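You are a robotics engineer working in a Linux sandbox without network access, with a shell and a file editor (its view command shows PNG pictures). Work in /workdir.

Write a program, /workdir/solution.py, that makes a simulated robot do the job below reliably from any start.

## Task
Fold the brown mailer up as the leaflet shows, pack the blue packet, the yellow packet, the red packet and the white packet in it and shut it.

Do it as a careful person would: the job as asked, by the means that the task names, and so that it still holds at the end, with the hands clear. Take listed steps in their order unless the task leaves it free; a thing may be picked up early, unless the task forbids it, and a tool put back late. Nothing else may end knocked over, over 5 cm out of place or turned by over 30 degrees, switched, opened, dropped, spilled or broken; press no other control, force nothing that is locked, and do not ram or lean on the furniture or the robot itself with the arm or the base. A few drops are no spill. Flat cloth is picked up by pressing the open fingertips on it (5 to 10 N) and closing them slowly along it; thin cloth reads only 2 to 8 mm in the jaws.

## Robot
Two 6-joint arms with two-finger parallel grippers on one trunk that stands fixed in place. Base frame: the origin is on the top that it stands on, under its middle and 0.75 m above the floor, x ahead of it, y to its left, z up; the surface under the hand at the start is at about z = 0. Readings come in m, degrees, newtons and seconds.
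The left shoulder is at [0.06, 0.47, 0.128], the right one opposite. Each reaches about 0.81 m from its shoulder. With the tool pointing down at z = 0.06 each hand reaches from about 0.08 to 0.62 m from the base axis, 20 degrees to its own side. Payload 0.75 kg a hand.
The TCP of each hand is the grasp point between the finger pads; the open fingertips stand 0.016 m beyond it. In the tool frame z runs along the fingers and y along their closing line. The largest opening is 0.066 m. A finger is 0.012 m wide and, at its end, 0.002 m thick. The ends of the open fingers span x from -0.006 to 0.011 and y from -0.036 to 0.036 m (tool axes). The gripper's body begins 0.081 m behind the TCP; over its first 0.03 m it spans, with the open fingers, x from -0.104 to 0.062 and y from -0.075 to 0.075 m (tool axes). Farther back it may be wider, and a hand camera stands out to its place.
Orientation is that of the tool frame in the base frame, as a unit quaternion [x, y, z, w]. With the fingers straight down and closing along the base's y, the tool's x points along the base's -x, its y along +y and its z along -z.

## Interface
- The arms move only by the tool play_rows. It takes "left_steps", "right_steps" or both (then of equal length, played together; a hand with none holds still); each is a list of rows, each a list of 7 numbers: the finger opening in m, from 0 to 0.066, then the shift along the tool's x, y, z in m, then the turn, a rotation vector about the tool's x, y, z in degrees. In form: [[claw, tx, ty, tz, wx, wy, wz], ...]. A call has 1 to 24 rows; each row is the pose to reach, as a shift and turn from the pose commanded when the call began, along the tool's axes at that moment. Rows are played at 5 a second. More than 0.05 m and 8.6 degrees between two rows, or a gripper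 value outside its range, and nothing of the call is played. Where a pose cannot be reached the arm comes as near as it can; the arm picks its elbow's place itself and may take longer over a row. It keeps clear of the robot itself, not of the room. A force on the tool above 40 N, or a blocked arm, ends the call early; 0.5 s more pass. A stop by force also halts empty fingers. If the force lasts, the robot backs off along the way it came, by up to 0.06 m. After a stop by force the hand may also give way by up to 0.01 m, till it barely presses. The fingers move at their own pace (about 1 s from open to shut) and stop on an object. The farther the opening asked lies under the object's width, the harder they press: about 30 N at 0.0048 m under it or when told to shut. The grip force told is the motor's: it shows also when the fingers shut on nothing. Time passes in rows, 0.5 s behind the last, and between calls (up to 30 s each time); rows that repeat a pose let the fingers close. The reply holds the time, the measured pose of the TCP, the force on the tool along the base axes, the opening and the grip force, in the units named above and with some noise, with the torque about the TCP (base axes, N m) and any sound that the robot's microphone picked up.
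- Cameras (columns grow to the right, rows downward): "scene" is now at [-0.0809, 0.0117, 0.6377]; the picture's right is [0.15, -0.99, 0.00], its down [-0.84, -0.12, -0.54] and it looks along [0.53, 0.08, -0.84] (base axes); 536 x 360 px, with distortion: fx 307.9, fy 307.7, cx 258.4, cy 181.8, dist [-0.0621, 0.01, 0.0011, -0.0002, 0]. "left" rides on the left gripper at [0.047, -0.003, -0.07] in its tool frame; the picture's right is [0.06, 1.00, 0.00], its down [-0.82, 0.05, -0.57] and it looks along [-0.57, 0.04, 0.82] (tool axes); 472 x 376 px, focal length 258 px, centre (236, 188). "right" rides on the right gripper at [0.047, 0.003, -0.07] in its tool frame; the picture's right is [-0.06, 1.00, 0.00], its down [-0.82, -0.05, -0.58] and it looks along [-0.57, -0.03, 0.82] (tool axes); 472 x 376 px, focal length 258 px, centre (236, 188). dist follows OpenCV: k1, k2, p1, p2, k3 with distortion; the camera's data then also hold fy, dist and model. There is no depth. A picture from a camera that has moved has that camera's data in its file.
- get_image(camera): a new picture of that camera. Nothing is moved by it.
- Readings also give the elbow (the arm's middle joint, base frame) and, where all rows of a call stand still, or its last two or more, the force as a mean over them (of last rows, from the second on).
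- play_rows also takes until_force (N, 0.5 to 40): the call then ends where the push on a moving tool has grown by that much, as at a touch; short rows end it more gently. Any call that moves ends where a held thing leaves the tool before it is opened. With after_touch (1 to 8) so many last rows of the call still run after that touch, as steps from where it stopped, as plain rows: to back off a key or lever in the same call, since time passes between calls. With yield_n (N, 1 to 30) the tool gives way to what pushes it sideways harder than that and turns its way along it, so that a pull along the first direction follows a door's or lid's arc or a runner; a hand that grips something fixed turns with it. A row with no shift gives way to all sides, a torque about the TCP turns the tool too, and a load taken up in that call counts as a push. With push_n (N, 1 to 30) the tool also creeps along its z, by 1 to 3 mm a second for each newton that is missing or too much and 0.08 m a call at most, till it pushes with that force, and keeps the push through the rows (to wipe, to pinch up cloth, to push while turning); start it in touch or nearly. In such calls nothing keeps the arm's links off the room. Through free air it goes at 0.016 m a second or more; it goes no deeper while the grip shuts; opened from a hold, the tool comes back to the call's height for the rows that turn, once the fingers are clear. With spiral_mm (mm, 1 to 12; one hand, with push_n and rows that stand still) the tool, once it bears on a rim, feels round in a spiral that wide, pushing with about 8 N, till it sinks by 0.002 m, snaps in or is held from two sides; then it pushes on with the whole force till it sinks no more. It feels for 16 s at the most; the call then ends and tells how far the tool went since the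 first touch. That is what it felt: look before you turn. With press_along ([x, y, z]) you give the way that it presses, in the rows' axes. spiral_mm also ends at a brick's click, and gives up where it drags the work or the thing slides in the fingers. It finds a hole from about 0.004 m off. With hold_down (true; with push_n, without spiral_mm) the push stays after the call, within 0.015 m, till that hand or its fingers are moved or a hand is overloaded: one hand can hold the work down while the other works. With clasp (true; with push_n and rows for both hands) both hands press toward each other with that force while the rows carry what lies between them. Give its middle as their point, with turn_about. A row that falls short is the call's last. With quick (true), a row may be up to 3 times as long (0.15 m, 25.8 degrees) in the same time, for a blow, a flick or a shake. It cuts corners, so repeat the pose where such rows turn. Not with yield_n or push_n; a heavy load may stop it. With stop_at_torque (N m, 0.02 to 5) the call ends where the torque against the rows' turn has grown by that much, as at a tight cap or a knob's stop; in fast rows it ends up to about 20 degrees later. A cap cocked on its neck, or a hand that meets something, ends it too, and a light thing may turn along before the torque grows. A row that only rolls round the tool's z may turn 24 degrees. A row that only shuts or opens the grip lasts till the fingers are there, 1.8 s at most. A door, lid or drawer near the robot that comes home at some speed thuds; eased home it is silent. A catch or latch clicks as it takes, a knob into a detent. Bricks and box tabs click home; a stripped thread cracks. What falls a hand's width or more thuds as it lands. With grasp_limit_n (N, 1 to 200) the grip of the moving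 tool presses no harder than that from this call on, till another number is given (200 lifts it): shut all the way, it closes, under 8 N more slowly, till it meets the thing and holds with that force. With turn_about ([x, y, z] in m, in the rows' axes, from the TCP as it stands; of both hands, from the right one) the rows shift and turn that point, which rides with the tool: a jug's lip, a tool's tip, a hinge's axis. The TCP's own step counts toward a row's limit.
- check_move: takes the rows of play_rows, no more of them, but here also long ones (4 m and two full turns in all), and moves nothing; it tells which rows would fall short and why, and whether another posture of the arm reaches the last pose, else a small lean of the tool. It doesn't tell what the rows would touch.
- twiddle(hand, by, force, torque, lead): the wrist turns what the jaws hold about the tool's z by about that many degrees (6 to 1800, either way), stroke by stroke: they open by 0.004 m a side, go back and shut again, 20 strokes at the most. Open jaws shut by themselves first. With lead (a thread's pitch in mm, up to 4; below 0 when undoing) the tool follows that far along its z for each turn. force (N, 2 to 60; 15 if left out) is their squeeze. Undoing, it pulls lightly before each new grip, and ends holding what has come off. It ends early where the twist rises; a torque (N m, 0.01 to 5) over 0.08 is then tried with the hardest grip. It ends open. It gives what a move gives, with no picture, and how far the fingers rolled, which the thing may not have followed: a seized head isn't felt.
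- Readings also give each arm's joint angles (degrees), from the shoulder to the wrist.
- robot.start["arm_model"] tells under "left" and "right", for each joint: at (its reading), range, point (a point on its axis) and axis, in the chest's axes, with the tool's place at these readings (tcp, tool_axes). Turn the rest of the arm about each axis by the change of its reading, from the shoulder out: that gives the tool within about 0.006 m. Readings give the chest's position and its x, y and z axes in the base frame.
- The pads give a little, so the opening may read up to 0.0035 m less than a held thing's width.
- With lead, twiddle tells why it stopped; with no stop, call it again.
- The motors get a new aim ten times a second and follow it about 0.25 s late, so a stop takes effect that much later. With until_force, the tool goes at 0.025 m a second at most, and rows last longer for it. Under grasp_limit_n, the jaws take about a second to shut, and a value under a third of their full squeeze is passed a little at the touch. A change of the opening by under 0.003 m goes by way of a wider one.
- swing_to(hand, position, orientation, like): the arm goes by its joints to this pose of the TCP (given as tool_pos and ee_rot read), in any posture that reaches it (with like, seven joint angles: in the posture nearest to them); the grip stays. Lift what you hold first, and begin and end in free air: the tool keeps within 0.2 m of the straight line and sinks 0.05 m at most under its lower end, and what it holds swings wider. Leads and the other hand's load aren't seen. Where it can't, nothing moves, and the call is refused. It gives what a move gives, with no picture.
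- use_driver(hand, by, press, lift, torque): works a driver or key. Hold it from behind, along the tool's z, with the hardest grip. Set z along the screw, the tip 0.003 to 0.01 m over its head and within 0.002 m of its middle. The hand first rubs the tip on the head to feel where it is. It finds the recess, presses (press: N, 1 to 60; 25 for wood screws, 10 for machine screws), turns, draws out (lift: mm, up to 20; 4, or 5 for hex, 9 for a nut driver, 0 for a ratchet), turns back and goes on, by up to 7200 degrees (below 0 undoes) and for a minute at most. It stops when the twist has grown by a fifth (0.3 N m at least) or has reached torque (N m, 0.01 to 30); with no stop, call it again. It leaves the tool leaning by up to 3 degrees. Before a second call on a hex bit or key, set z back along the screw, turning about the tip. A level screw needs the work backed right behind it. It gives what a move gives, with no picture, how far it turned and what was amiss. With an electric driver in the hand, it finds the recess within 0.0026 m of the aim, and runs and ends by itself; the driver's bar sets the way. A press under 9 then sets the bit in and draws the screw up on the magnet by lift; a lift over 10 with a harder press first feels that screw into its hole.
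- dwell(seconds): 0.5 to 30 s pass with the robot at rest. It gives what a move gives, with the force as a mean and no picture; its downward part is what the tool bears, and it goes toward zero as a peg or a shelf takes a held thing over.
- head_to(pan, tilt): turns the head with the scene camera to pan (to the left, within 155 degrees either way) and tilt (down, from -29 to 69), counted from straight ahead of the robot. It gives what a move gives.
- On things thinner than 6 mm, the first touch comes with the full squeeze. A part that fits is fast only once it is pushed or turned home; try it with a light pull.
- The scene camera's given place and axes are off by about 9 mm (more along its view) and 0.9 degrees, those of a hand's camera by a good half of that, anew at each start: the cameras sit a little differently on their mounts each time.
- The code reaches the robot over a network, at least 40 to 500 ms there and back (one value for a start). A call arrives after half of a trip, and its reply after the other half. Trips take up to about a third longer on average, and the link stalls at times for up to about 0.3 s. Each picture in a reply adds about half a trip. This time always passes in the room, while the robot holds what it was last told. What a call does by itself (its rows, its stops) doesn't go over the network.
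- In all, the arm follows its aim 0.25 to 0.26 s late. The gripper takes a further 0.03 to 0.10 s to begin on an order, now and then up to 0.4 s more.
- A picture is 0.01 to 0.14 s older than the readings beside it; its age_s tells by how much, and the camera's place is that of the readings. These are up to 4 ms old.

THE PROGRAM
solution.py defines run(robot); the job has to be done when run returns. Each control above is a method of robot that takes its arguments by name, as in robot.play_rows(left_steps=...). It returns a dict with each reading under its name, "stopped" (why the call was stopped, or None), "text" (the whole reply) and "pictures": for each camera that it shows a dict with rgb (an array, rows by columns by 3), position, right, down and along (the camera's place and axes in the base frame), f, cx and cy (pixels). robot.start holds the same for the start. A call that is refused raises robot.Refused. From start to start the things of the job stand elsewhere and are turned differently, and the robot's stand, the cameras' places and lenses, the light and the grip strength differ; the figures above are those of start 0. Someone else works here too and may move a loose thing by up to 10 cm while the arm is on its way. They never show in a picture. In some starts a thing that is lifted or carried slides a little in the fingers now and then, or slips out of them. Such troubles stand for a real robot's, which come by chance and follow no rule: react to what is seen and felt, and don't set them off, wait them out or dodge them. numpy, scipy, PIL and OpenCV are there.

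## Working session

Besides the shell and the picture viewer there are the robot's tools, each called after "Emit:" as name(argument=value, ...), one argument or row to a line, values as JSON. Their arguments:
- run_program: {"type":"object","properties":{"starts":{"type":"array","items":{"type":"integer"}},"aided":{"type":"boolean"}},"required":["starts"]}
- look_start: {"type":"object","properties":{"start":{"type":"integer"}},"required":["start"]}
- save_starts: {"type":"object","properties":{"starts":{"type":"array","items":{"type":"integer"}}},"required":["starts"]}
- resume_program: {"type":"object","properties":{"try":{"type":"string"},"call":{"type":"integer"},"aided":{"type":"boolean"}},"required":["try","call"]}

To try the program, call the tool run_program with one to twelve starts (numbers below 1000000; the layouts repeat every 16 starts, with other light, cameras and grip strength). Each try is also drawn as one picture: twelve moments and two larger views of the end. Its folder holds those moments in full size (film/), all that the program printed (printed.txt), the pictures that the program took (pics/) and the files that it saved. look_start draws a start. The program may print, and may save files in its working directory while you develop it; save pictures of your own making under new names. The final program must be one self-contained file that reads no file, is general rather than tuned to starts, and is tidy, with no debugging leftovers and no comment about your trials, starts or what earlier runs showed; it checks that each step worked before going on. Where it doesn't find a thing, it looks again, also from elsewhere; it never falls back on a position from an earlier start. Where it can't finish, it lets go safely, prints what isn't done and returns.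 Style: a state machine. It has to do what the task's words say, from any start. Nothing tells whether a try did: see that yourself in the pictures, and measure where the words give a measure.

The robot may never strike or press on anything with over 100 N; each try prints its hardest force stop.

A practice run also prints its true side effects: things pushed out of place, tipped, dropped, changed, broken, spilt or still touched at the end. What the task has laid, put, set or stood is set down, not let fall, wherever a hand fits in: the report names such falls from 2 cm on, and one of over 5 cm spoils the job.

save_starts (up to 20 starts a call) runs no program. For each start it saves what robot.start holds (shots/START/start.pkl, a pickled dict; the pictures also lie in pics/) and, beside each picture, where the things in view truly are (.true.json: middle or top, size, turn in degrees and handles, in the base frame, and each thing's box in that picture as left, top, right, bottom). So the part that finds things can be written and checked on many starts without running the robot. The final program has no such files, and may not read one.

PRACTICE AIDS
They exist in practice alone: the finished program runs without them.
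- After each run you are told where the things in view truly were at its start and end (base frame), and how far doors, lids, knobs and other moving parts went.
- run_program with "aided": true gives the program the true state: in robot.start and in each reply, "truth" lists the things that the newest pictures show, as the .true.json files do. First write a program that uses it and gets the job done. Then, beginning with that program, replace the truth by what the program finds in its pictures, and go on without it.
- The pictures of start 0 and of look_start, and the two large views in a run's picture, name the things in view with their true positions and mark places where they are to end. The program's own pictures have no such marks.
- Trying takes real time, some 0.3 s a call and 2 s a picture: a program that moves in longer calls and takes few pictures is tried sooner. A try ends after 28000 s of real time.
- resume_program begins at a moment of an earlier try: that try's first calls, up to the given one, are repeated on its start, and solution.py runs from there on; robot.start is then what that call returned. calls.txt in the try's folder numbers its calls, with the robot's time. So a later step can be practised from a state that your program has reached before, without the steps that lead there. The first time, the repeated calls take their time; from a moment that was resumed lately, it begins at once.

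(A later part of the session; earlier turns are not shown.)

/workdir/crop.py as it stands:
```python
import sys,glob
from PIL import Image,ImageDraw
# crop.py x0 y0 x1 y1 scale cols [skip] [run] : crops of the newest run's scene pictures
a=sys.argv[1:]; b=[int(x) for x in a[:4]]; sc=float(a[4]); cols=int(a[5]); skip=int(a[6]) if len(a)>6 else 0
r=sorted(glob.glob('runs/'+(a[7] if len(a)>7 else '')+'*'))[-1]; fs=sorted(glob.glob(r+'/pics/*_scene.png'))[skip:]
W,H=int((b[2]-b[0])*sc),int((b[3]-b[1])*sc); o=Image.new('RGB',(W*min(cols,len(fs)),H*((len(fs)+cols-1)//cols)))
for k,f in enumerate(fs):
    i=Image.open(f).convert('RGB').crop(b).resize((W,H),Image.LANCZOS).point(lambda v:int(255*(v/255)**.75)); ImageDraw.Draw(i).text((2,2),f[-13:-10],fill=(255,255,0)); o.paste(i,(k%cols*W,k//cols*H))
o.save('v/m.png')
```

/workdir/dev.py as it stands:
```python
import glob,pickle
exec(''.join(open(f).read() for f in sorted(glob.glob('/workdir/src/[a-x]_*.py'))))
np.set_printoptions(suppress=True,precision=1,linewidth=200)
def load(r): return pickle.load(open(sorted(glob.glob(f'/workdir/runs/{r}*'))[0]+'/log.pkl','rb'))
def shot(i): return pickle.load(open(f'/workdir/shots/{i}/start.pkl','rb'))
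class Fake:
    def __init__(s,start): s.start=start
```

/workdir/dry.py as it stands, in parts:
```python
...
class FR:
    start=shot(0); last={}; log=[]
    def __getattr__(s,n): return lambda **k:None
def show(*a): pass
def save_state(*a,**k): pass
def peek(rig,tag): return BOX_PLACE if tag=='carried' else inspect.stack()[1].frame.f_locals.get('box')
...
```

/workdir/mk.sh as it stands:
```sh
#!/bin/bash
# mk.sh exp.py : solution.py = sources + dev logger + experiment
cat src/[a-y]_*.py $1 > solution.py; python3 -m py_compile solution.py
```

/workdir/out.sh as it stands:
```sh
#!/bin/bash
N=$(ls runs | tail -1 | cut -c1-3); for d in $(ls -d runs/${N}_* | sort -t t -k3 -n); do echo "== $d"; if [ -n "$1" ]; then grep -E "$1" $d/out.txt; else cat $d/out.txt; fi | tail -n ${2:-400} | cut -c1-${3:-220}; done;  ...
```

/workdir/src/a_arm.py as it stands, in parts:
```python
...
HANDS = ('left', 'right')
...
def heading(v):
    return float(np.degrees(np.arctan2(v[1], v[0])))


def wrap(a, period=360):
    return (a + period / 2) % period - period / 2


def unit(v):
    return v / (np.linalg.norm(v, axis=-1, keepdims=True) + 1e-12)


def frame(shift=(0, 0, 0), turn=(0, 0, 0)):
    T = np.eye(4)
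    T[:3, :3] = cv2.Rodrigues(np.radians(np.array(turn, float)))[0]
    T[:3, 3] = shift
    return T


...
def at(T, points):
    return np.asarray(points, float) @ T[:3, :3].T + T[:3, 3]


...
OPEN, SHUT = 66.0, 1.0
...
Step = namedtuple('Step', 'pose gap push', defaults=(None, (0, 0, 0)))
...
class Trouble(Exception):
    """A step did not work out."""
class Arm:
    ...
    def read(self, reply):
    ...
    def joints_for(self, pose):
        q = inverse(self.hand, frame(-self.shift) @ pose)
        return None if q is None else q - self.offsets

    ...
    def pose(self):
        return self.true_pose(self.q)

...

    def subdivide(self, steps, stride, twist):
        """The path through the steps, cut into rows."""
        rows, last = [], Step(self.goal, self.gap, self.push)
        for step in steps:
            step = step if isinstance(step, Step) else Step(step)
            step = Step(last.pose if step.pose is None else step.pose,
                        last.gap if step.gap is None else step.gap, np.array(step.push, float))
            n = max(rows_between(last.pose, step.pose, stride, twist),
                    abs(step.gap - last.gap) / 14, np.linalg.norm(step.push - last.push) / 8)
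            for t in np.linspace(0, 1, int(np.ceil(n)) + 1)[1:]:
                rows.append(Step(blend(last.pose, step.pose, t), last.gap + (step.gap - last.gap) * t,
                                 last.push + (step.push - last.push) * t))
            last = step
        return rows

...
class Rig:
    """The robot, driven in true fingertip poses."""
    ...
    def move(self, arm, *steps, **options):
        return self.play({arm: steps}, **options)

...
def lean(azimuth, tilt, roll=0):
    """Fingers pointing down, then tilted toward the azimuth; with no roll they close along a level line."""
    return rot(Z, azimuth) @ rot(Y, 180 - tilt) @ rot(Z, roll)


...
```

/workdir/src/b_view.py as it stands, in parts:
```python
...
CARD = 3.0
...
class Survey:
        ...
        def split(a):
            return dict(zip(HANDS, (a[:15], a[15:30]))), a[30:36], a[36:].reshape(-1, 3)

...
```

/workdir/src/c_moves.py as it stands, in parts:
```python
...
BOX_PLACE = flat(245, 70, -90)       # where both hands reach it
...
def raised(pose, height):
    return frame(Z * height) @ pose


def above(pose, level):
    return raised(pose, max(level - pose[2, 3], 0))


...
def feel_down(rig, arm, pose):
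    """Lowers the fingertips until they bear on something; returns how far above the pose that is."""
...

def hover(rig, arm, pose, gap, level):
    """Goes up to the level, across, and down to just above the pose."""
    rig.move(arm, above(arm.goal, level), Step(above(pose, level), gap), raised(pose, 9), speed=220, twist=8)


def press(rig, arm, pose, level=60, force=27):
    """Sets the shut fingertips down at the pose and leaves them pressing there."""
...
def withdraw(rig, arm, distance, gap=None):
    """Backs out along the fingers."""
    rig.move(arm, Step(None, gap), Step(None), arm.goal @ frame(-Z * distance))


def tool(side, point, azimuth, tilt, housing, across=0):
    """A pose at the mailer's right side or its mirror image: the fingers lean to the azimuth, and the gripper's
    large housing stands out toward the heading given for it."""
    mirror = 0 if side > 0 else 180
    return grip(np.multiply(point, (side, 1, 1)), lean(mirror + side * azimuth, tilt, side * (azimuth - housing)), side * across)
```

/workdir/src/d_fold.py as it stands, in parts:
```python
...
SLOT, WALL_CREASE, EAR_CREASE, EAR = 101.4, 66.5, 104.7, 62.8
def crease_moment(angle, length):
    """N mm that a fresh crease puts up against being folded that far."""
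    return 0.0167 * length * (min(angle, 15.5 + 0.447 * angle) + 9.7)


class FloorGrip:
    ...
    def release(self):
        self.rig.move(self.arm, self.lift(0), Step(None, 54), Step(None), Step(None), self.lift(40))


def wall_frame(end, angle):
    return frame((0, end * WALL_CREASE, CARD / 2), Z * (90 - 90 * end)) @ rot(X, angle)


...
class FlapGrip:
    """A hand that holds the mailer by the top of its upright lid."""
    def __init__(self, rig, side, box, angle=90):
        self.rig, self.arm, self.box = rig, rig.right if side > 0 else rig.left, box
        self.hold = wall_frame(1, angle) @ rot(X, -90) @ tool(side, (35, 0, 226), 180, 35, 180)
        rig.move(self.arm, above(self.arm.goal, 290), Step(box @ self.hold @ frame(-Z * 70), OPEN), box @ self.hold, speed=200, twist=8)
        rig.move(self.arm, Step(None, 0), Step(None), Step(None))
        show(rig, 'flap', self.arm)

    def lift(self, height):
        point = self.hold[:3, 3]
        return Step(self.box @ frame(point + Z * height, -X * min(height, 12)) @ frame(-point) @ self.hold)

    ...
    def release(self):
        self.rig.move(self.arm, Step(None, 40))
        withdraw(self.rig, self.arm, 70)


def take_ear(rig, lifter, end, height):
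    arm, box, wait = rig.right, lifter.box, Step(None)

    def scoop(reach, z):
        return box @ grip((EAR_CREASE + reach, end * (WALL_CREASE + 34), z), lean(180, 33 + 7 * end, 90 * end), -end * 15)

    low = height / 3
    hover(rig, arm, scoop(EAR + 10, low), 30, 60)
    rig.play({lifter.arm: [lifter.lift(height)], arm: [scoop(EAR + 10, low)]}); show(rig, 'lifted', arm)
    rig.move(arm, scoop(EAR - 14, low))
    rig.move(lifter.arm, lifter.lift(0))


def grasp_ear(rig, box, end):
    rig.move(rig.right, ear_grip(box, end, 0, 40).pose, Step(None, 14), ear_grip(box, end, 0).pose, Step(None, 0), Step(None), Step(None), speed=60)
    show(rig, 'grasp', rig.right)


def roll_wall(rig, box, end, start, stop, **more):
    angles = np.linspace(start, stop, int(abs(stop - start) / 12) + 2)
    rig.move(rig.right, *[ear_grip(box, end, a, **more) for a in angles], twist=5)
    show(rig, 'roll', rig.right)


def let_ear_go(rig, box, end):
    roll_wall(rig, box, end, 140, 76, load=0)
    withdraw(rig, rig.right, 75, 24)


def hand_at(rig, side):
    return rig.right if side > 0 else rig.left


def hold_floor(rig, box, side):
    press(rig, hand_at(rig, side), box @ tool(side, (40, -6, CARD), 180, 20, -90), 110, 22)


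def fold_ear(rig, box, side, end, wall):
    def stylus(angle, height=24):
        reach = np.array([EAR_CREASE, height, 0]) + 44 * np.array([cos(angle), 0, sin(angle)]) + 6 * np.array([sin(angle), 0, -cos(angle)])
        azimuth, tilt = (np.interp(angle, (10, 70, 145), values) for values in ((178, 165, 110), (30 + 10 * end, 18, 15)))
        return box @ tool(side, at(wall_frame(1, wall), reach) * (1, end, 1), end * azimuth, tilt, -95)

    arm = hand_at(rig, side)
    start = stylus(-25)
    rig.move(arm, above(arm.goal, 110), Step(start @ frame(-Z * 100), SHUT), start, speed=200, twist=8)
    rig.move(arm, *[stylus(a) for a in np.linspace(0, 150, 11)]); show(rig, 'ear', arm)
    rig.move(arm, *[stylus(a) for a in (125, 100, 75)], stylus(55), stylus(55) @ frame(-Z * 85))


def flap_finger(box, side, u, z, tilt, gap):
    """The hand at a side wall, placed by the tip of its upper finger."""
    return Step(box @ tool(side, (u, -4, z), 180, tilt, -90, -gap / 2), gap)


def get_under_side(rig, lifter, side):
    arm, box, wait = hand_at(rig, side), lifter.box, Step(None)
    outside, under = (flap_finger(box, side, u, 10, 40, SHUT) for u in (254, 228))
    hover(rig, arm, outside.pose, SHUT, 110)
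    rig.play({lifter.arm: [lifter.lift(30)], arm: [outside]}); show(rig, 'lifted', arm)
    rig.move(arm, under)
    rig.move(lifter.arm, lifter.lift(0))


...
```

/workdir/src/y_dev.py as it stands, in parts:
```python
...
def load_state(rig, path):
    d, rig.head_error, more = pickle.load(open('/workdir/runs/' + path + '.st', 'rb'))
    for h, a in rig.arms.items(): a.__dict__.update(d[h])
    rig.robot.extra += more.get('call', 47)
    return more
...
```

Emit:
resume_program(
  try="030_start0",
  call=47,
  aided=true,
)

```text
start 0: the program ran to its end; ended at 155 s after 32 calls; force stops 0; side effects: sample box is still touched; sample box right back ear is still touched; picture: runs/031_start0/film.png
truly, at the start (base frame, m): brown mailer middle [0.141, 0.218, 0.002], turned -96.0 degrees; blue packet middle [0.536, 0.188, 0.008], turned -158.0 degrees; brown mailer inside top [0.145, 0.217, 0.003], turned -96.0 degrees; yellow packet middle [0.277, -0.032, 0.008], turned -87.0 degrees; red packet middle [0.482, 0.345, 0.008], turned 49.0 degrees; white packet middle [0.112, -0.126, 0.008], turned -33.0 degrees; leaflet middle [0.494, -0.56, 0.133], turned -90.0 degrees; large grey hook middle [0.301, -0.376, 0.005], turned -10.0 degrees; brown mailer left back ear middle [0.251, 0.342, 0.002], turned to 0.0 degrees (shut 90.0, open 0.0); brown mailer left lid wing middle [0.348, 0.319, 0.002], turned to 0.0 degrees (shut 90.0, open 0.0); brown mailer left wall top middle [0.158, 0.392, 0.002], turned to 0.0 degrees (shut 90.0, open 0.0); brown mailer left outer wall middle [0.155, 0.357, 0.002], turned to 0.0 degrees (shut 90.0, open 0.0); brown mailer left inner wall middle [0.162, 0.426, 0.002], turned to 0.0 degrees (shut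 90.0, open 0.0); white neck cover middle [0.275, -0.26, 0.007], turned -78.0 degrees; brown mailer back wall middle [0.239, 0.208, 0.002], turned to -0.0 degrees (shut 90.0, open 0.0); brown mailer lid middle [0.335, 0.199, 0.002], turned to -0.0 degrees (shut 90.0, open 0.0)
truly, at the end (base frame, m): brown mailer middle [0.23, 0.087, 0.002], turned -94.0 degrees; brown mailer inside top [0.234, 0.086, 0.003], turned -94.0 degrees; yellow packet middle [0.385, -0.276, 0.008], turned -88.0 degrees; red packet middle [0.482, 0.345, 0.008], turned 49.0 degrees; white packet middle [0.196, -0.307, 0.016], turned 180.0 degrees; brown mailer right back ear middle [0.297, -0.053, 0.03], turned to 4.4 degrees (shut 90.0, open 0.0); brown mailer front wall middle [0.155, 0.092, 0.032], turned to 73.7 degrees (shut 90.0, open 0.0); brown mailer left outer wall middle [0.24, 0.226, 0.002], turned to 0.1 degrees (shut 90.0, open 0.0); brown mailer right lid wing middle [0.337, -0.041, 0.122], turned to 0.2 degrees (shut 90.0, open 0.0); brown mailer back wall middle [0.309, 0.081, 0.031], turned to 67.8 degrees (shut 90.0, open 0.0); brown mailer right outer wall middle [0.221, -0.053, 0.002], turned to 0.2 degrees (shut 90.0, open 0.0); brown mailer right wall top middle [0.218, -0.088, 0.002], turned to 0.2 degrees (shut 90.0, open 0.0); brown mailer left front ear middle [0.162, 0.226, 0.03], turned to -5.8 degrees (shut 90.0, open 0.0); brown mailer right inner wall middle [0.216, -0.122, 0.002], turned to 0.1 degrees (shut 90.0, open 0.0); brown mailer left back ear middle [0.318, 0.216, 0.029], turned to -1.2 degrees (shut 90.0, open 0.0); brown mailer left wall top middle [0.242, 0.261, 0.002], turned to 0.0 degrees (shut 90.0, open 0.0)
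truly, parts that move: brown mailer left back ear turns from 90 (shut) to 0 (open) degrees: 0 at the start, -1.3 to 0 on the way, -1.2 at the end; brown mailer left lid wing turns from 90 (shut) to 0 (open) degrees: 0 at the start, 0 to 0.7 on the way, 0.7 at the end; brown mailer left wall top turns from 90 (shut) to 0 (open) degrees: 0 at the start, 0 to 0.2 on the way, 0 at the end; brown mailer left outer wall turns from 90 (shut) to 0 (open) degrees: 0 at the start, 0 to 0.3 on the way, 0.1 at the end; brown mailer left inner wall turns from 90 (shut) to 0 (open) degrees: 0 at the start, 0 to 0.2 on the way, 0 at the end; brown mailer back wall turns from 90 (shut) to 0 (open) degrees: -0 at the start, -0 to 139 on the way, 67.8 at the end; brown mailer lid turns from 90 (shut) to 0 (open) degrees: -0 at the start, -1.8 to 1 on the way, 0.4 at the end; brown mailer right back ear turns from 90 (shut) to 0 (open) degrees: 18.1 at the start, -35.2 to 30.3 on the way, 4.4 at the end
```

```bash
cd /workdir && ./out.sh; python3 crop.py 170 30 500 300 1 4 0
```

```text
== runs/031_start0
2 lifted r e[-0.4  0.1 -3.5] F[0.3 0.8 5.8] w29.2 M221,68,29/-89/10 fw=1 l=-1.7 llw=0.7 tf=-4.1
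7 scooped M230,83,2/-93/1 fw=1 l=0.7 llw=0.7 rfe=3.5 tf=1.2
14 grasp r e[ 1.  -0.8  0.3] F[ -1.4 -14.7   8.5] w1.9 M231,84,2/-94/0 bw=67.9 lbe=-1.2 rfe=64.3 row=0.8
15 roll r e[-8.1 -1.5 -6.1] F[ -6.2   2.5 -17.6] w5.2 M231,84,2/-94/0 bw=67.9 fw=36.1 lbe=-1.2 lfe=0.6 rfe=59.4 row=0.8
17 roll r e[-13.2  -3.1   0.9] F[ -6.9 -23.4  25.8] w2.2 M232,85,2/-94/0 bw=67.9 fw=142.5 lbe=-1.2 lfe=-13.5 rfe=-60.7 row=0.8
18 145 M232,85,2/-94/0 bw=67.9 fw=143 lbe=-1.2 lfe=-14.9 rfe=-60.7 row=0.8
20 roll r e[ 3.8 -4.6 -7.5] F[  4.9  15.2 -11.7] w1.9 M232,85,2/-94/0 bw=67.9 fw=77.3 lbe=-1.2 lfe=-5.8 rfe=27.4 row=0.8
22 walls M232,85,2/-94/0 bw=67.9 fw=73.9 lbe=-1.2 lfe=-5.8 rfe=3.8 row=0.8
STATE walls call 73
TEXT 28 ['right hand out of reach, approached as far as the arm can: row 12 (row 12: joint 6 at its end (1 is at the shoulder); short by 0.012 m and 1.0 degrees)']
EXC Trouble('a pose was out of reach') [('main', 823), ('fold_ear', 708), ('move', 248), ('play', 269)]
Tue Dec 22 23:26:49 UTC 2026
```

```bash
cd /workdir
python3 - <<'E'
s=open('src/a_arm.py').read()
s=s.replace('''    def subdivide(self, steps, stride, twist):''','''    def way_to(self, pose):
        """Poses on a straight line to the given one that turn the way the wrist can."""
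        q = self.joints_for(pose)
        if q is None:
            raise Trouble(f'the {self.hand} hand cannot reach {np.round(pose[:3, 3])}')
        leans, rolls = [], []
        for T, joints in ((self.goal, self.goal_q), (pose, q)):
            leans.append(unit(np.cross(T[:3, 2], Z)) * np.degrees(np.arccos(np.clip(-T[2, 2], -1, 1))))
            near = joints[0] - joints[3] - joints[5]
            rolls.append(near + wrap(heading(-(frame(turn=-leans[-1]) @ T)[:3, 0]) - near))
        return [frame(point, tilt) @ lean(roll, 0) for point, tilt, roll in
                zip(*(np.linspace(*ends, 4)[1:] for ends in ((self.goal[:3, 3], pose[:3, 3]), leans, rolls)))]

    def subdivide(self, steps, stride, twist):''')
open('src/a_arm.py','w').write(s)
s=open('src/c_moves.py').read()
s=s.replace('''    rig.move(arm, above(arm.goal, level), Step(above(pose, level), gap), raised(pose, 9), speed=220, twist=8)
''','''    travel(rig, arm, above(pose, level), gap, level)
    rig.move(arm, raised(pose, 10), speed=200)
''')
s=s.replace('''def hover(''','''def travel(rig, arm, pose, gap=None, level=0):
    """Goes up to the level and then straight to the pose."""
    if arm.goal[2, 3] < level - 1:
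        rig.move(arm, above(arm.goal, level), speed=200)
    rig.move(arm, *[Step(p, gap) for p in arm.way_to(pose)], speed=220, twist=8)


def hover(''')
open('src/c_moves.py','w').write(s)
s=open('src/d_fold.py').read()
s=s.replace("rig.move(self.arm, above(self.arm.goal, 290), Step(box @ self.hold @ frame(-Z * 70), OPEN), box @ self.hold, speed=200, twist=8)\n        rig.move(self.arm, Step(None, 0),","travel(rig, self.arm, box @ self.hold @ frame(-Z * 70), OPEN, 280)\n        rig.move(self.arm, box @ self.hold, Step(None, 0),")
s=s.replace('''        point = self.hold[:3, 3]
        return Step(self.box @ frame(point + Z * height, -X * min(height, 12)) @ frame(-point) @ self.hold)''','''        point = self.hold[:3, 3]
        return Step(self.box @ frame(point + Z * height, -X * min(height, 4)) @ frame(-point) @ self.hold)''')
s=s.replace("rig.move(arm, above(arm.goal, 110), Step(start @ frame(-Z * 100), SHUT), start, speed=200, twist=8)\n    rig.move(arm, *","travel(rig, arm, start @ frame(-Z * 100), SHUT, 100)\n    rig.move(arm, start, *")
s=s.replace("arm: [scoop(EAR + 10, low)]})","arm: [scoop(EAR + 10, low)]}, speed=30)").replace("arm: [outside]})","arm: [outside]}, speed=30)")
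open('src/d_fold.py','w').write(s)
s=open('dry.py').read()
s=s.replace("last={}; log=[]","last={}; log=[]; extra=0")
open('dry.py','w').write(s)
E
cat > ex/e12.py <<'E'
def main(robot):
    rig = Rig(robot); L, R = rig.left, rig.right; box = load_state(rig, '031_start0/walls')['box']
    for side in (1, -1):
        hold_floor(rig, box, -side)
        for end in (-1, 1): fold_ear(rig, box, side, end, 71); peek(rig, 'ear')
        a = hand_at(rig, -side); withdraw(rig, a, 110); rig.move(a, box @ tool(-side, (200, 0, 120), 180, 20, -90))
    box = peek(rig, 'ears'); save_state(rig, 'ears', box=box)
E
./mk.sh ex/e12.py; python3 dry.py ex/e12.py
```

```text
[('fold_ear', 730), ('main', 5)] {'right pole': 54, 'hands': 10}
[('travel', 573), ('fold_ear', 729), ('main', 5)] {'right limit': array([  42.,    1.,  123.,   52.,   33., -168.])}
[('fold_ear', 730), ('main', 5)] {'right limit': array([  52.,   14.,  121.,   62.,   20., -172.]), 'right jump': array([  56.,   13.,  118.,   37.,   20., -146.]), 'hands': 9}
[('fold_ear', 730), ('main', 5)] {'hands': 10}
[('fold_ear', 730), ('main', 5)] {'left limit': array([-35.,  -3., 136., -35.,  36., 174.]), 'left jump': array([-35.,  -3., 136., -35.,  36., 174.]), 'hands': 9}
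```

Emit:
resume_program(
  try="031_start0",
  call=73,
  aided=true,
)

```text
start 0: the program ran to its end; ended at 153 s after 13 calls; force stops 1, the hardest at 40 N; side effects: none; picture: runs/032_start0/film.png
truly, at the start (base frame, m): brown mailer middle [0.141, 0.218, 0.002], turned -96.0 degrees; blue packet middle [0.536, 0.188, 0.008], turned -158.0 degrees; brown mailer inside top [0.145, 0.217, 0.003], turned -96.0 degrees; yellow packet middle [0.277, -0.032, 0.008], turned -87.0 degrees; red packet middle [0.482, 0.345, 0.008], turned 49.0 degrees; white packet middle [0.112, -0.126, 0.008], turned -33.0 degrees; leaflet middle [0.494, -0.56, 0.133], turned -90.0 degrees; large grey hook middle [0.301, -0.376, 0.005], turned -10.0 degrees; brown mailer left back ear middle [0.251, 0.342, 0.002], turned to 0.0 degrees (shut 90.0, open 0.0); brown mailer left lid wing middle [0.348, 0.319, 0.002], turned to 0.0 degrees (shut 90.0, open 0.0); brown mailer left wall top middle [0.158, 0.392, 0.002], turned to 0.0 degrees (shut 90.0, open 0.0); brown mailer left outer wall middle [0.155, 0.357, 0.002], turned to 0.0 degrees (shut 90.0, open 0.0); brown mailer left inner wall middle [0.162, 0.426, 0.002], turned to 0.0 degrees (shut 90.0, open 0.0); white neck cover middle [0.275, -0.26, 0.007], turned -78.0 degrees; brown mailer back wall middle [0.239, 0.208, 0.002], turned to -0.0 degrees (shut 90.0, open 0.0); brown mailer lid middle [0.335, 0.199, 0.002], turned to -0.0 degrees (shut 90.0, open 0.0)
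truly, at the end (base frame, m): brown mailer middle [0.294, 0.011, 0.002], turned -119.0 degrees; blue packet middle [0.536, 0.188, 0.008], turned -158.0 degrees; brown mailer inside top [0.297, 0.009, 0.003], turned -119.0 degrees; yellow packet middle [0.385, -0.276, 0.008], turned -88.0 degrees; red packet middle [0.482, 0.345, 0.008], turned 49.0 degrees; white packet middle [0.196, -0.307, 0.016], turned 180.0 degrees; brown mailer left front ear middle [0.274, 0.175, 0.007], turned to 0.7 degrees (shut 90.0, open 0.0); brown mailer front wall middle [0.208, 0.058, 0.006], turned to 9.1 degrees (shut 90.0, open 0.0); brown mailer right front ear middle [0.15, -0.057, 0.024], turned to 37.9 degrees (shut 90.0, open 0.0); brown mailer left outer wall middle [0.361, 0.133, 0.002], turned to 0.5 degrees (shut 90.0, open 0.0); brown mailer right wall top middle [0.209, -0.143, 0.002], turned to 0.2 degrees (shut 90.0, open 0.0); brown mailer right inner wall middle [0.193, -0.173, 0.002], turned to 0.0 degrees (shut 90.0, open 0.0); brown mailer right outer wall middle [0.226, -0.112, 0.002], turned to 0.1 degrees (shut 90.0, open 0.0); brown mailer left wall top middle [0.378, 0.164, 0.002], turned to 0.1 degrees (shut 90.0, open 0.0); brown mailer right back ear middle [0.298, -0.146, 0.029], turned to -0.4 degrees (shut 90.0, open 0.0); brown mailer left inner wall middle [0.394, 0.194, 0.003], turned to 0.0 degrees (shut 90.0, open 0.0)
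truly, parts that move: brown mailer left back ear turns from 90 (shut) to 0 (open) degrees: 0 at the start, -1.3 to 0 on the way, -1.2 at the end; brown mailer left lid wing turns from 90 (shut) to 0 (open) degrees: 0 at the start, 0 to 0.7 on the way, 0.7 at the end; brown mailer left wall top turns from 90 (shut) to 0 (open) degrees: 0 at the start, 0 to 0.1 on the way, 0.1 at the end; brown mailer left outer wall turns from 90 (shut) to 0 (open) degrees: 0 at the start, 0 to 1.2 on the way, 0.5 at the end; brown mailer left inner wall turns from 90 (shut) to 0 (open) degrees: 0 at the start, 0 to 0 on the way, 0 at the end; brown mailer back wall turns from 90 (shut) to 0 (open) degrees: -0 at the start, -0 to 74 on the way, 65 at the end; brown mailer lid turns from 90 (shut) to 0 (open) degrees: -0 at the start, -1.8 to 1 on the way, -0.2 at the end; brown mailer tuck flap turns from 90 (shut) to 0 (open) degrees: -0.7 at the start, -4.8 to 3.6 on the way, 1.2 at the end
```

```bash
cd /workdir && ./out.sh; python3 crop.py 200 50 480 290 1.1 3 1
```

```text
== runs/032_start0
EXC Trouble('the fingertips found nothing to bear on') [('main', 838), ('hold_floor', 718), ('press', 585), ('feel_down', 566)]
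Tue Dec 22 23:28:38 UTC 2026
```

```bash
cd /workdir && sed -i 's/end \* azimuth, tilt, -95)/end * azimuth, tilt, -105 - 15 * end)/; s/def hold_floor(rig, box, side):/def hold_floor(rig, box, side, u=55):/; s/tool(side, (40, -6, CARD), 180, 20, -90)/tool(side, (u, -6, CARD), 180, 25, -90)/' src/d_fold.py
cat > ex/e12.py <<'E'
def main(robot):
    rig = Rig(robot); L, R = rig.left, rig.right; st = load_state(rig, '030_start0/carried')
    g = FlapGrip.__new__(FlapGrip); g.rig, g.arm, g.box, g.hold = rig, L, BOX_PLACE, st['hold']; box = g.box
    take_ear(rig, g, -1, 24); g.release(); box = peek(rig, 'scooped')
    press(rig, L, box @ tool(-1, (-25, 15, CARD), 180, 25, -90), 110); grasp_ear(rig, box, -1)
    roll_wall(rig, box, -1, 0, 60); roll_wall(rig, box, -1, 60, 148, down=6); let_ear_go(rig, box, -1)
    box = peek(rig, 'walls'); save_state(rig, 'walls', box=box)
    for side in (1, -1):
        hold_floor(rig, box, -side)
        for end in (-1, 1): fold_ear(rig, box, side, end, 71); peek(rig, 'ear')
        a = hand_at(rig, -side); withdraw(rig, a, 110); rig.move(a, box @ tool(-side, (200, 0, 120), 180, 20, -90))
    box = peek(rig, 'ears'); save_state(rig, 'ears', box=box)
E
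./mk.sh ex/e12.py; python3 dry.py ex/e12.py
```

```text
[('travel', 573), ('fold_ear', 729), ('main', 10)] {'left limit': array([-12.,  -5., 131., -46.,  57., 168.])}
[('fold_ear', 730), ('main', 10)] {'left limit': array([-26.,   3., 137., -59.,  39., 175.])}
```

Emit:
resume_program(
  try="030_start0",
  call=47,
  aided=true,
)

```text
start 0: the program ran to its end; ended at 190 s after 56 calls; force stops 0; side effects: sample box is still touched; picture: runs/033_start0/film.png
truly, at the start (base frame, m): brown mailer middle [0.141, 0.218, 0.002], turned -96.0 degrees; blue packet middle [0.536, 0.188, 0.008], turned -158.0 degrees; brown mailer inside top [0.145, 0.217, 0.003], turned -96.0 degrees; yellow packet middle [0.277, -0.032, 0.008], turned -87.0 degrees; red packet middle [0.482, 0.345, 0.008], turned 49.0 degrees; white packet middle [0.112, -0.126, 0.008], turned -33.0 degrees; leaflet middle [0.494, -0.56, 0.133], turned -90.0 degrees; large grey hook middle [0.301, -0.376, 0.005], turned -10.0 degrees; brown mailer left back ear middle [0.251, 0.342, 0.002], turned to 0.0 degrees (shut 90.0, open 0.0); brown mailer left lid wing middle [0.348, 0.319, 0.002], turned to 0.0 degrees (shut 90.0, open 0.0); brown mailer left wall top middle [0.158, 0.392, 0.002], turned to 0.0 degrees (shut 90.0, open 0.0); brown mailer left outer wall middle [0.155, 0.357, 0.002], turned to 0.0 degrees (shut 90.0, open 0.0); brown mailer left inner wall middle [0.162, 0.426, 0.002], turned to 0.0 degrees (shut 90.0, open 0.0); white neck cover middle [0.275, -0.26, 0.007], turned -78.0 degrees; brown mailer back wall middle [0.239, 0.208, 0.002], turned to -0.0 degrees (shut 90.0, open 0.0); brown mailer lid middle [0.335, 0.199, 0.002], turned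 to -0.0 degrees (shut 90.0, open 0.0)
truly, at the end (base frame, m): brown mailer middle [0.252, 0.088, 0.002], turned -89.0 degrees; brown mailer inside top [0.256, 0.088, 0.003], turned -89.0 degrees; yellow packet middle [0.385, -0.276, 0.008], turned -88.0 degrees; red packet middle [0.482, 0.345, 0.008], turned 49.0 degrees; white packet middle [0.196, -0.307, 0.016], turned 180.0 degrees; brown mailer left back ear middle [0.329, 0.224, 0.029], turned to -1.2 degrees (shut 90.0, open 0.0); brown mailer right outer wall middle [0.254, -0.052, 0.002], turned to 0.0 degrees (shut 90.0, open 0.0); brown mailer left lid wing middle [0.369, 0.21, 0.12], turned to 0.6 degrees (shut 90.0, open 0.0); brown mailer front wall middle [0.154, 0.087, 0.002], turned to 0.9 degrees (shut 90.0, open 0.0); brown mailer left wall top middle [0.249, 0.263, 0.002], turned to 0.2 degrees (shut 90.0, open 0.0); brown mailer right front ear middle [0.158, -0.048, 0.002], turned to 0.9 degrees (shut 90.0, open 0.0); brown mailer left outer wall middle [0.25, 0.228, 0.002], turned to 0.1 degrees (shut 90.0, open 0.0); brown mailer left inner wall middle [0.249, 0.297, 0.002], turned to 0.1 degrees (shut 90.0, open 0.0); brown mailer back wall middle [0.331, 0.089, 0.031], turned to 66.5 degrees (shut 90.0, open 0.0); brown mailer right wall top middle [0.255, -0.087, 0.002], turned to 0.5 degrees (shut 90.0, open 0.0); brown mailer right inner wall middle [0.255, -0.121, 0.002], turned to 0.3 degrees (shut 90.0, open 0.0)
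truly, parts that move: brown mailer left back ear turns from 90 (shut) to 0 (open) degrees: 0 at the start, -1.3 to 0 on the way, -1.2 at the end; brown mailer left lid wing turns from 90 (shut) to 0 (open) degrees: 0 at the start, 0 to 0.7 on the way, 0.6 at the end; brown mailer left wall top turns from 90 (shut) to 0 (open) degrees: 0 at the start, 0 to 0.2 on the way, 0.2 at the end; brown mailer left outer wall turns from 90 (shut) to 0 (open) degrees: 0 at the start, 0 to 0.1 on the way, 0.1 at the end; brown mailer left inner wall turns from 90 (shut) to 0 (open) degrees: 0 at the start, 0 to 0.1 on the way, 0.1 at the end; brown mailer back wall turns from 90 (shut) to 0 (open) degrees: -0 at the start, -0 to 74 on the way, 66.5 at the end; brown mailer lid turns from 90 (shut) to 0 (open) degrees: -0 at the start, -0.6 to 0.2 on the way, -0.4 at the end; brown mailer tuck flap turns from 90 (shut) to 0 (open) degrees: -0.7 at the start, -3.2 to 0.6 on the way, 0.6 at the end
```

```bash
cd /workdir && ./out.sh; python3 crop.py 200 50 480 290 1.1 3 2
```

```text
== runs/033_start0
3 lifted r e[-0.9 -1.1 -1.2] F[1.8 1.2 5.8] w29.6 M241,68,19/-89/8 fw=1 l=-0.6 llw=0.7 rfe=1.1 tf=-2.1
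8 scooped M248,84,2/-92/0 fw=1 llw=0.7 rfe=1.1 row=0.6 tf=0.6
16 grasp r e[-0.4  0.6 -1.3] F[-1.6 -9.1  2.7] w0.0 M248,84,2/-92/0 bw=71 fw=1 lbe=-1.3 rfe=1.1 row=0.6
17 roll r e[14.4  0.   4.8] F[ 0.7  2.1 -6.3] w0.0 M248,84,2/-92/0 bw=71 fw=1 lbe=-1.3 rfe=1.1 row=0.6
19 roll r e[ -5.5  -6.1 -13.6] F[-3.1 -6.7  2.6] w0.0 M248,84,2/-92/0 bw=70.9 fw=1 lbe=-1.3 rfe=1.1 row=0.6
21 roll r e[-0.2 -0.5 -0.1] F[ 3.9  9.2 -4.7] w0.0 M248,84,2/-92/0 bw=70.9 fw=1 lbe=-1.3 rfe=1.1 row=0.6
23 walls M248,84,2/-92/0 bw=70.9 fw=1 lbe=-1.3 rfe=1.1 row=0.6
STATE walls call 74
32 ear r e[-0.7  1.  -2.1] F[ -4.6 -13.5  -1.3] w0.0 M247,86,2/-92/0 bw=69.9 fw=0.9 lbe=-1.3 lfe=0.7 rfe=1
34 ear M247,86,2/-92/0 bw=69.9 fw=0.9 lbe=-1.3 lfe=0.7 rfe=1
36 ear r e[ 0.6 -1.4 -0.9] F[ -4.4 -14.4   0.2] w0.0 M252,88,2/-89/0 bw=69.5 fw=0.9 lbe=-1.2 lfe=0.7 rbe=139.8 rlw=0.7
38 ear M252,88,2/-89/0 bw=66.5 fw=0.9 lbe=-1.2 lfe=0.7 rbe=70.2 rlw=0.7
48 ear l e[-0.4  0.3 -0.3] F[-4.8  8.  -1. ] w0.0 M252,88,2/-89/0 bw=66.5 fw=0.9 lbe=-1.2 lfe=0.7 rbe=70.2 rfe=0.9
50 ear M252,88,2/-89/0 bw=66.5 fw=0.9 lbe=-1.2 lfe=0.7 rfe=0.9
TEXT 52 ['left hand out of reach, approached as far as the arm can: row 3 (row 3: joint 6 at its end (1 is at the shoulder); short by 0.009 m and 1.0 degrees)']
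EXC Trouble('a pose was out of reach') [('main', 844), ('fold_ear', 730), ('move', 261), ('play', 282)]
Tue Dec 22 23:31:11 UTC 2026
```

```bash
cd /workdir && cat > tr.py <<'E'
import sys
exec(open('/workdir/dev.py').read())
# tr.py RUN call... : true part centres, forces and opening at those calls of the run's own log
L=load(sys.argv[1])
for k in map(int,sys.argv[2:]):
    n,kw,r=L[k]
    print(k,n,'t',r.get('time_s'),*[f"{h[0]} {np.array(r[h+'_tool_pos'])*1000} F{r[h+'_force']} w{r[h+'_grip_width']*1000:.1f} g{r[h+'_grip_force']}" for h in HANDS if h+'_force' in r])
    print('   ',' '.join((''.join(w[0] for w in t['name'].split()[2:]) or 'M')+':%d,%d,%d'%tuple(round(1000*c) for c in t['centre'])+('/%g'%t['now'] if 'now' in t else '') for t in r.get('truth',[]) if 'mailer' in t['name'] and 'centre' in t))
E
python3 tr.py 033 2 3 4 5 28 29 35; python3 tr.py 031 2 3
```

```text
2 play_rows t 108.8 l [378.9 120.3 223.9] F[10.9, -6.1, 1.1] w1.9 g29.8 r [140.2 -93.8  42.8] F[1.0, -2.2, 3.7] w29.6 g0.1
    M:248,68,2 rfe:153,-67,3/1.1 tf:375,69,214/-0.7 rwt:250,-106,2/0.2 row:249,-72,2/0.1 riw:250,-141,2/0 l:350,69,125/-0 llw:349,190,127/0.7 fw:151,68,2/1 rbe:324,-66,31/-0.1
3 play_rows t 110.1 l [380.3 120.7 247.7] F[-13.1, 7.9, -6.9] w1.9 g30.0 r [140.1 -92.5  32.9] F[1.8, 1.2, 5.8] w29.6 g0.1
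    M:241,68,19 rfe:147,-68,6/1.1 tf:376,70,239/-2.1 rwt:243,-107,19/0.2 row:243,-72,19/0.1 riw:244,-141,19/0 l:346,70,151/-0.6 llw:344,190,152/0.7 fw:144,67,6/1 rbe:318,-66,58/-0.1
4 play_rows t 110.9 l [381.5 121.9 248.4] F[-11.6, 7.7, -6.8] w1.9 g30.2 r [138.5 -70.3  31.1] F[-3.0, -9.1, 0.2] w30.0 g0.7
    M:245,83,19 rfe:147,-50,6/4.7 tf:376,72,237/-3.2 rwt:243,-92,12/0.2 row:243,-57,13/0.1 riw:242,-126,10/0 l:347,76,149/-0.6 llw:349,196,156/0.7 fw:148,84,9/1 rbe:318,-55,49/-0.1
5 play_rows t 111.8 l [381.2 122.9 228.9] F[13.7, -7.3, 5.7] w1.9 g30.0 r [138.5 -69.   31.4] F[-2.6, -9.7, 0.9] w30.0 g0.4
    M:247,83,6 rfe:147,-49,5/6.5 tf:377,72,217/0.2 rwt:243,-91,2/0.5 row:244,-56,2/1.9 riw:242,-126,2/0.3 l:350,76,129/0 llw:353,197,135/0.7 fw:149,86,7/1 rbe:319,-54,30/-0.1
28 play_rows t 151.9 l [235.2 153.4  14.3] F[-1.7, 2.6, 10.8] w0.0 g23.4 r [165.8 -55.8 129. ] F[1.6, 8.2, -2.0] w24.1 g0.0
    M:247,86,2 low:252,226,2/0.1 fw:149,89,2/0.9 bw:324,83,31/69.9 lwt:253,261,2/0.2 lfe:155,224,2/0.7 lbe:329,218,30/-1.3 rfe:146,-46,3/1 row:242,-54,2/0.3 rwt:241,-89,2/0.5 liw:254,295,2/0.1 riw:240,-123,3/0.3
29 play_rows t 152.9 l [235.3 153.2  14.1] F[-0.3, 1.4, 16.8] w0.0 g23.7 r [165.8 -55.9 129. ] F[2.1, 8.5, -1.9] w24.1 g0.0
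    M:247,86,2 low:252,226,2/0.1 fw:149,89,2/0.9 bw:324,83,31/69.9 lwt:253,261,2/0.2 lfe:155,224,2/0.7 lbe:329,218,30/-1.3 rfe:146,-46,3/1 row:242,-54,2/0.3 rwt:241,-89,2/0.5 liw:254,295,2/0.1 riw:240,-123,3/0.3
35 play_rows t 163.6 l [235.3 153.2  14.1] F[1.3, 0.6, 21.0] w0.0 g23.2 r [ 339.3 -129.4  111.5] F[1.5, 1.0, 4.2] w0.0 g23.5
    M:247,86,2 low:252,226,2/0.1 rlw:354,-38,123/0.2 rbe:319,-52,30/-0.2 fw:149,89,2/0.9 bw:324,83,31/69.9 lfe:155,224,2/0.7 lbe:329,218,30/-1.2 riw:240,-123,3/0.3 liw:254,295,2/0.1 rwt:241,-89,2/0.5 row:242,-54,2/0.3
2 play_rows t 109.5 l [382.9 119.8 250.4] F[-13.1, 7.8, -8.0] w1.9 g29.8 r [140.8 -91.4  31.9] F[0.3, 0.8, 5.8] w29.2 g0.0
    M:221,68,29 rfe:128,-69,13/0.2 tf:376,69,242/-4.1 rwt:224,-107,29/0.2 row:223,-72,29/0.1 riw:224,-141,29/0 l:337,69,158/-1.7 llw:335,190,160/0.7 fw:124,66,13/1 rbe:300,-66,68/-0.1
3 play_rows t 110.2 l [384.3 121.3 250.6] F[-12.3, 9.0, -6.2] w1.9 g30.2 r [138.3 -69.8  30.1] F[-2.3, -9.8, 0.1] w29.2 g0.7
    M:224,81,28 rfe:127,-52,9/3.3 tf:376,71,241/-4.8 row:223,-59,22/0.1 rwt:222,-94,21/0.2 riw:222,-128,20/0 l:338,75,156/-1.8 llw:340,195,163/0.7 fw:127,83,13/1 rbe:299,-56,61/-0.1
```

```bash
cd /workdir && python3 - <<'E'
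s=open('src/d_fold.py').read()
s=s.replace("-X * min(height, 4))","-X * height / 3)")
s=s.replace("tilt, -105 - 15 * end)","tilt, -112 - 25 * end)").replace("np.linspace(0, 150, 11)","np.linspace(0, 140, 11)").replace("180, 25, -90), 110, 22)","180, 25, -90), 110)")
s=s.replace("-end * 15)","-end * gap / 2)").replace("def take_ear(rig, lifter, end, height):","def take_ear(rig, lifter, end, height, gap):").replace("low = height / 3","low = 3 + height / 7").replace("low), 30, 60)","low), gap, 60)")
open('src/d_fold.py','w').write(s)
E
sed -i 's/take_ear(rig, g, -1, 24)/take_ear(rig, g, -1, 38, OPEN)/' ex/e12.py; ./mk.sh ex/e12.py; python3 dry.py ex/e12.py; grep -n "def grasp_ear" -A3 src/d_fold.py
```

```text
96:def grasp_ear(rig, box, end):
97-    rig.move(rig.right, ear_grip(box, end, 0, 40).pose, Step(None, 14), ear_grip(box, end, 0).pose, Step(None, 0), Step(None), Step(None), speed=60)
98-    show(rig, 'grasp', rig.right)
99-
```

Emit:
resume_program(
  try="030_start0",
  call=47,
  aided=true,
)

```text
start 0: the program ran to its end; ended at 137 s after 23 calls; force stops 1, the hardest at 40 N; side effects: sample box is still touched; sample box right front ear is still touched; picture: runs/034_start0/film.png
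truly, at the start (base frame, m): brown mailer middle [0.141, 0.218, 0.002], turned -96.0 degrees; blue packet middle [0.536, 0.188, 0.008], turned -158.0 degrees; brown mailer inside top [0.145, 0.217, 0.003], turned -96.0 degrees; yellow packet middle [0.277, -0.032, 0.008], turned -87.0 degrees; red packet middle [0.482, 0.345, 0.008], turned 49.0 degrees; white packet middle [0.112, -0.126, 0.008], turned -33.0 degrees; leaflet middle [0.494, -0.56, 0.133], turned -90.0 degrees; large grey hook middle [0.301, -0.376, 0.005], turned -10.0 degrees; brown mailer left back ear middle [0.251, 0.342, 0.002], turned to 0.0 degrees (shut 90.0, open 0.0); brown mailer left lid wing middle [0.348, 0.319, 0.002], turned to 0.0 degrees (shut 90.0, open 0.0); brown mailer left wall top middle [0.158, 0.392, 0.002], turned to 0.0 degrees (shut 90.0, open 0.0); brown mailer left outer wall middle [0.155, 0.357, 0.002], turned to 0.0 degrees (shut 90.0, open 0.0); brown mailer left inner wall middle [0.162, 0.426, 0.002], turned to 0.0 degrees (shut 90.0, open 0.0); white neck cover middle [0.275, -0.26, 0.007], turned -78.0 degrees; brown mailer back wall middle [0.239, 0.208, 0.002], turned to -0.0 degrees (shut 90.0, open 0.0); brown mailer lid middle [0.335, 0.199, 0.002], turned to -0.0 degrees (shut 90.0, open 0.0)
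truly, at the end (base frame, m): brown mailer middle [0.236, 0.08, 0.002], turned -92.0 degrees; brown mailer inside top [0.24, 0.08, 0.003], turned -92.0 degrees; yellow packet middle [0.385, -0.276, 0.008], turned -88.0 degrees; red packet middle [0.482, 0.345, 0.008], turned 49.0 degrees; white packet middle [0.196, -0.307, 0.016], turned 180.0 degrees; brown mailer right front ear middle [0.162, -0.052, 0.032], turned to -9.9 degrees (shut 90.0, open 0.0); brown mailer back wall middle [0.313, 0.077, 0.031], turned to 68.8 degrees (shut 90.0, open 0.0); brown mailer front wall middle [0.172, 0.082, 0.033], turned to 95.8 degrees (shut 90.0, open 0.0); brown mailer right outer wall middle [0.23, -0.06, 0.002], turned to 0.3 degrees (shut 90.0, open 0.0); brown mailer right wall top middle [0.229, -0.095, 0.002], turned to 0.1 degrees (shut 90.0, open 0.0); brown mailer right inner wall middle [0.227, -0.129, 0.002], turned to 0.0 degrees (shut 90.0, open 0.0); brown mailer right back ear middle [0.308, -0.058, 0.03], turned to -0.3 degrees (shut 90.0, open 0.0); brown mailer lid middle [0.347, 0.076, 0.121], turned to 0.9 degrees (shut 90.0, open 0.0); brown mailer left outer wall middle [0.241, 0.22, 0.002], turned to 0.2 degrees (shut 90.0, open 0.0); brown mailer left back ear middle [0.319, 0.212, 0.029], turned to -1.3 degrees (shut 90.0, open 0.0); brown mailer left front ear middle [0.178, 0.217, 0.032], turned to 0.7 degrees (shut 90.0, open 0.0)
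truly, parts that move: brown mailer left back ear turns from 90 (shut) to 0 (open) degrees: 0 at the start, -1.3 to 0 on the way, -1.3 at the end; brown mailer left lid wing turns from 90 (shut) to 0 (open) degrees: 0 at the start, 0 to 0.7 on the way, 0.7 at the end; brown mailer left wall top turns from 90 (shut) to 0 (open) degrees: 0 at the start, 0 to 0 on the way, 0 at the end; brown mailer left outer wall turns from 90 (shut) to 0 (open) degrees: 0 at the start, 0 to 0.2 on the way, 0.2 at the end; brown mailer left inner wall turns from 90 (shut) to 0 (open) degrees: 0 at the start, 0 to 0 on the way, 0 at the end; brown mailer back wall turns from 90 (shut) to 0 (open) degrees: -0 at the start, -0 to 74 on the way, 68.8 at the end; brown mailer lid turns from 90 (shut) to 0 (open) degrees: -0 at the start, -1.7 to 1.5 on the way, 0.9 at the end; brown mailer tuck flap turns from 90 (shut) to 0 (open) degrees: -0.7 at the start, -4.9 to 2.2 on the way, 1.5 at the end
```

```bash
cd /workdir && ./out.sh; python3 tr.py 034 3 | tail -1;  python3 crop.py 200 50 480 290 1.1 3 2
```

```text
== runs/034_start0
3 lifted r e[-1.4 -1.1 -0.9] F[-0.2  0.8  5.3] w65.9 M218,69,42/-89/8 fw=1 l=-1.6 llw=0.7 rfe=1.1 tf=-4.5
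8 scooped M235,79,7/-92/5 fw=1 l=1 llw=0.7 rfe=4.1 tf=1.5
17 grasp r e[ 0.4 -2.5 -1.1] F[ -2.  -21.2   9.9] w1.9 M235,79,2/-92/0 bw=68.8 l=0.9 lbe=-1.3 rfe=65.6
18 roll r e[-11.7  -2.   -8.6] F[ -7.    2.  -14.7] w5.9 M235,79,2/-92/0 bw=68.8 fw=31.8 l=0.9 lbe=-1.3 rfe=62.2
STOP 19 stopped in row 17 (right hand): the force on the tool passed its limit at 40 N (the readings are from after the stop); the commanded pose is now the measured one
EXC Trouble('stopped in row 17 (right hand): the force on the tool passed its limit at 40 N (the readings are from after the stop); the commanded pose is now the measured one') [('main', 840), ('roll_wall', 704), ('move'
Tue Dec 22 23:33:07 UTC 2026
    M:218,69,42 rfe:124,-68,30/1.1 tf:375,70,252/-4.5 row:220,-71,41/-0 rwt:221,-106,41/0.2 riw:221,-141,41/0 l:335,69,169/-1.6 llw:334,190,171/0.7 fw:121,67,30/1 rbe:298,-65,78/-0.1
```

```bash
cd /workdir
python3 - <<'E'
s=open('src/d_fold.py').read()
s=s[:s.index('def flap_finger')]
s+='''def pry(rig, arm, pose, inward, height):
    """Presses a pad against the edge of a flat panel and lifts it ajar by friction."""
    def pad(advance, rise, push=0):
        return Step(frame(inward * advance + Z * rise) @ pose, OPEN, inward * push)

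    hover(rig, arm, pad(-7, 0).pose, OPEN, 100)
    mat = feel_down(rig, arm, pad(-7, 0).pose); show(rig, 'mat %.1f' % mat, arm)
    rig.move(arm, pad(-7, mat), pad(0, mat, 9), pad(0, mat, 9), speed=20); show(rig, 'pushed', arm)
    rig.move(arm, pad(0, height / 2, 8), pad(height / 8, height, 6), speed=35); show(rig, 'pried', arm)
    rig.move(arm, pad(-8, height), speed=40)


def raise_front(rig, box):
    arm = rig.left

    def pad(v, z, angle=0):
        push = wall_frame(-1, angle)[:3, 2] * crease_moment(angle, 208) / 52 * (angle > 0)
        return Step(box @ frame((-65, v, z), -Y * 16) @ tool(-1, (0, 0, 0), 90, 14, 18, -OPEN / 2), OPEN, box[:3, :3] @ push)

    pry(rig, arm, box @ tool(-1, (24, -129.3, 0), 80, 9, 10, -OPEN / 2), box[:3, 1], 20)
    rig.move(arm, pad(-138, 14), pad(-138, 5), pad(-122, 5), speed=40); show(rig, 'under', arm)
    rig.move(arm, *[pad(*at(wall_frame(-1, a), (0, 50, -CARD))[1:], a) for a in np.linspace(20, 146, 10)]); show(rig, 'over', arm)
    rig.move(arm, *[pad(*at(wall_frame(-1, a), (0, 50, -CARD))[1:]) for a in (125, 100, 75, 55)], pad(-105, 100))


def flap_finger(box, side, u, z, tilt, gap):
    """The hand at a side wall, placed by the tip of its upper finger."""
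    return Step(box @ tool(side, (u, -4, z), 180, tilt, -90, -gap / 2), gap)


def pry_side(rig, box, side):
    pry(rig, hand_at(rig, side), box @ tool(side, (239, 0, 0), 180, 9, -90, OPEN / 2), -side * box[:3, 0], 36)


ROLL_OVER = [(205, 36, 42, SHUT), (165, 72, 50, 20), (120, 94, 55, 55), (80, 88, 55, 55), (70, 70, 30, 48), (70, 52, 0, 42),
             (80, 36, 0, 32), (92, 27, 0, 19)]
'''
open('src/d_fold.py','w').write(s)
E
cat > ex/e12.py <<'E'
def main(robot):
    rig = Rig(robot); L, R = rig.left, rig.right; st = load_state(rig, '030_start0/carried')
    g = FlapGrip.__new__(FlapGrip); g.rig, g.arm, g.box, g.hold = rig, L, BOX_PLACE, st['hold']; box = g.box
    g.release(); travel(rig, L, box @ tool(-1, (150, -80, 200), 180, 10, 60)); box = peek(rig, 'down')
    press(rig, R, box @ tool(1, (20, 15, CARD), 180, 25, -90), 110); show(rig, 'hold', R)
    raise_front(rig, box)
    box = peek(rig, 'walls'); save_state(rig, 'walls', box=box)
    for side in (-1, 1):
        hold_floor(rig, box, -side)
        for end in (-1, 1): fold_ear(rig, box, side, end, 71); peek(rig, 'ear')
        a = hand_at(rig, -side); withdraw(rig, a, 110); rig.move(a, box @ tool(-side, (200, 0, 120), 180, 20, -90))
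    box = peek(rig, 'ears'); save_state(rig, 'ears', box=box)
E
./mk.sh ex/e12.py; python3 dry.py ex/e12.py; python3 - <<'E'
exec(open('/workdir/dev.py').read())
T=tool(-1,(24,-129.3,0),80,9,10,-33); print(at(T,[(3,33,0),(3,-33,0)]))
T=tool(-1,(239,0,0),180,9,-90,33); print(at(T,[(3,33,0),(3,-33,0)]))
E
```

```text
[('hover', 579), ('pry', 739), ('raise_front', 753), ('main', 6)] {'left limit': array([ -83.,   16.,  109.,   14.,   57., -169.])}
[('feel_down', 559), ('pry', 740), ('raise_front', 753), ('main', 6)] {'left limit': array([ -83.,   17.,  110.,   14.,   56., -169.])}
[('pry', 741), ('raise_front', 753), ('main', 6)] {'left limit': array([ -83.,   17.,  109.,   14.,   56., -168.]), 'hands': 22}
[('pry', 742), ('raise_front', 753), ('main', 6)] {'hands': 17}
[('pry', 743), ('raise_front', 753), ('main', 6)] {'hands': 22, 'left limit': array([ -83.,   15.,  108.,   14.,   59., -168.])}
[('raise_front', 754), ('main', 6)] {'left limit': array([ -82.,    2.,  133.,   27.,   31., -174.])}
[('raise_front', 755), ('main', 6)] {'left limit': array([ -80.,    0.,  132.,   24.,   33., -170.]), 'hands': 20}
[[ -24.  -129.3    0. ]
 [ -12.4  -65.1    9.7]]
[[-173.8   -0.    10.3]
 [-239.     0.     0. ]]
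```

```bash
cd /workdir && sed -i 's/(24, -129.3, 0), 80, 9, 10,/(28, -131, 0), 75, 13, 18,/; s/(0, 0, 0), 90, 14, 18,/(0, 0, 0), 90, 18, 32,/' src/d_fold.py; ./mk.sh ex/e12.py; python3 dry.py ex/e12.py
```

```text
[('hover', 579), ('pry', 739), ('raise_front', 753), ('main', 6)] {'hands': 18}
[('feel_down', 559), ('pry', 740), ('raise_front', 753), ('main', 6)] {'hands': 14}
[('pry', 741), ('raise_front', 753), ('main', 6)] {'hands': 13}
[('pry', 742), ('raise_front', 753), ('main', 6)] {'hands': 15}
[('pry', 743), ('raise_front', 753), ('main', 6)] {'hands': 21}
[('raise_front', 754), ('main', 6)] {'left limit': array([ -86.,    3.,  131.,   35.,   34., -171.])}
[('raise_front', 755), ('main', 6)] {'hands': 19}
[('raise_front', 756), ('main', 6)] {'hands': 20}
```

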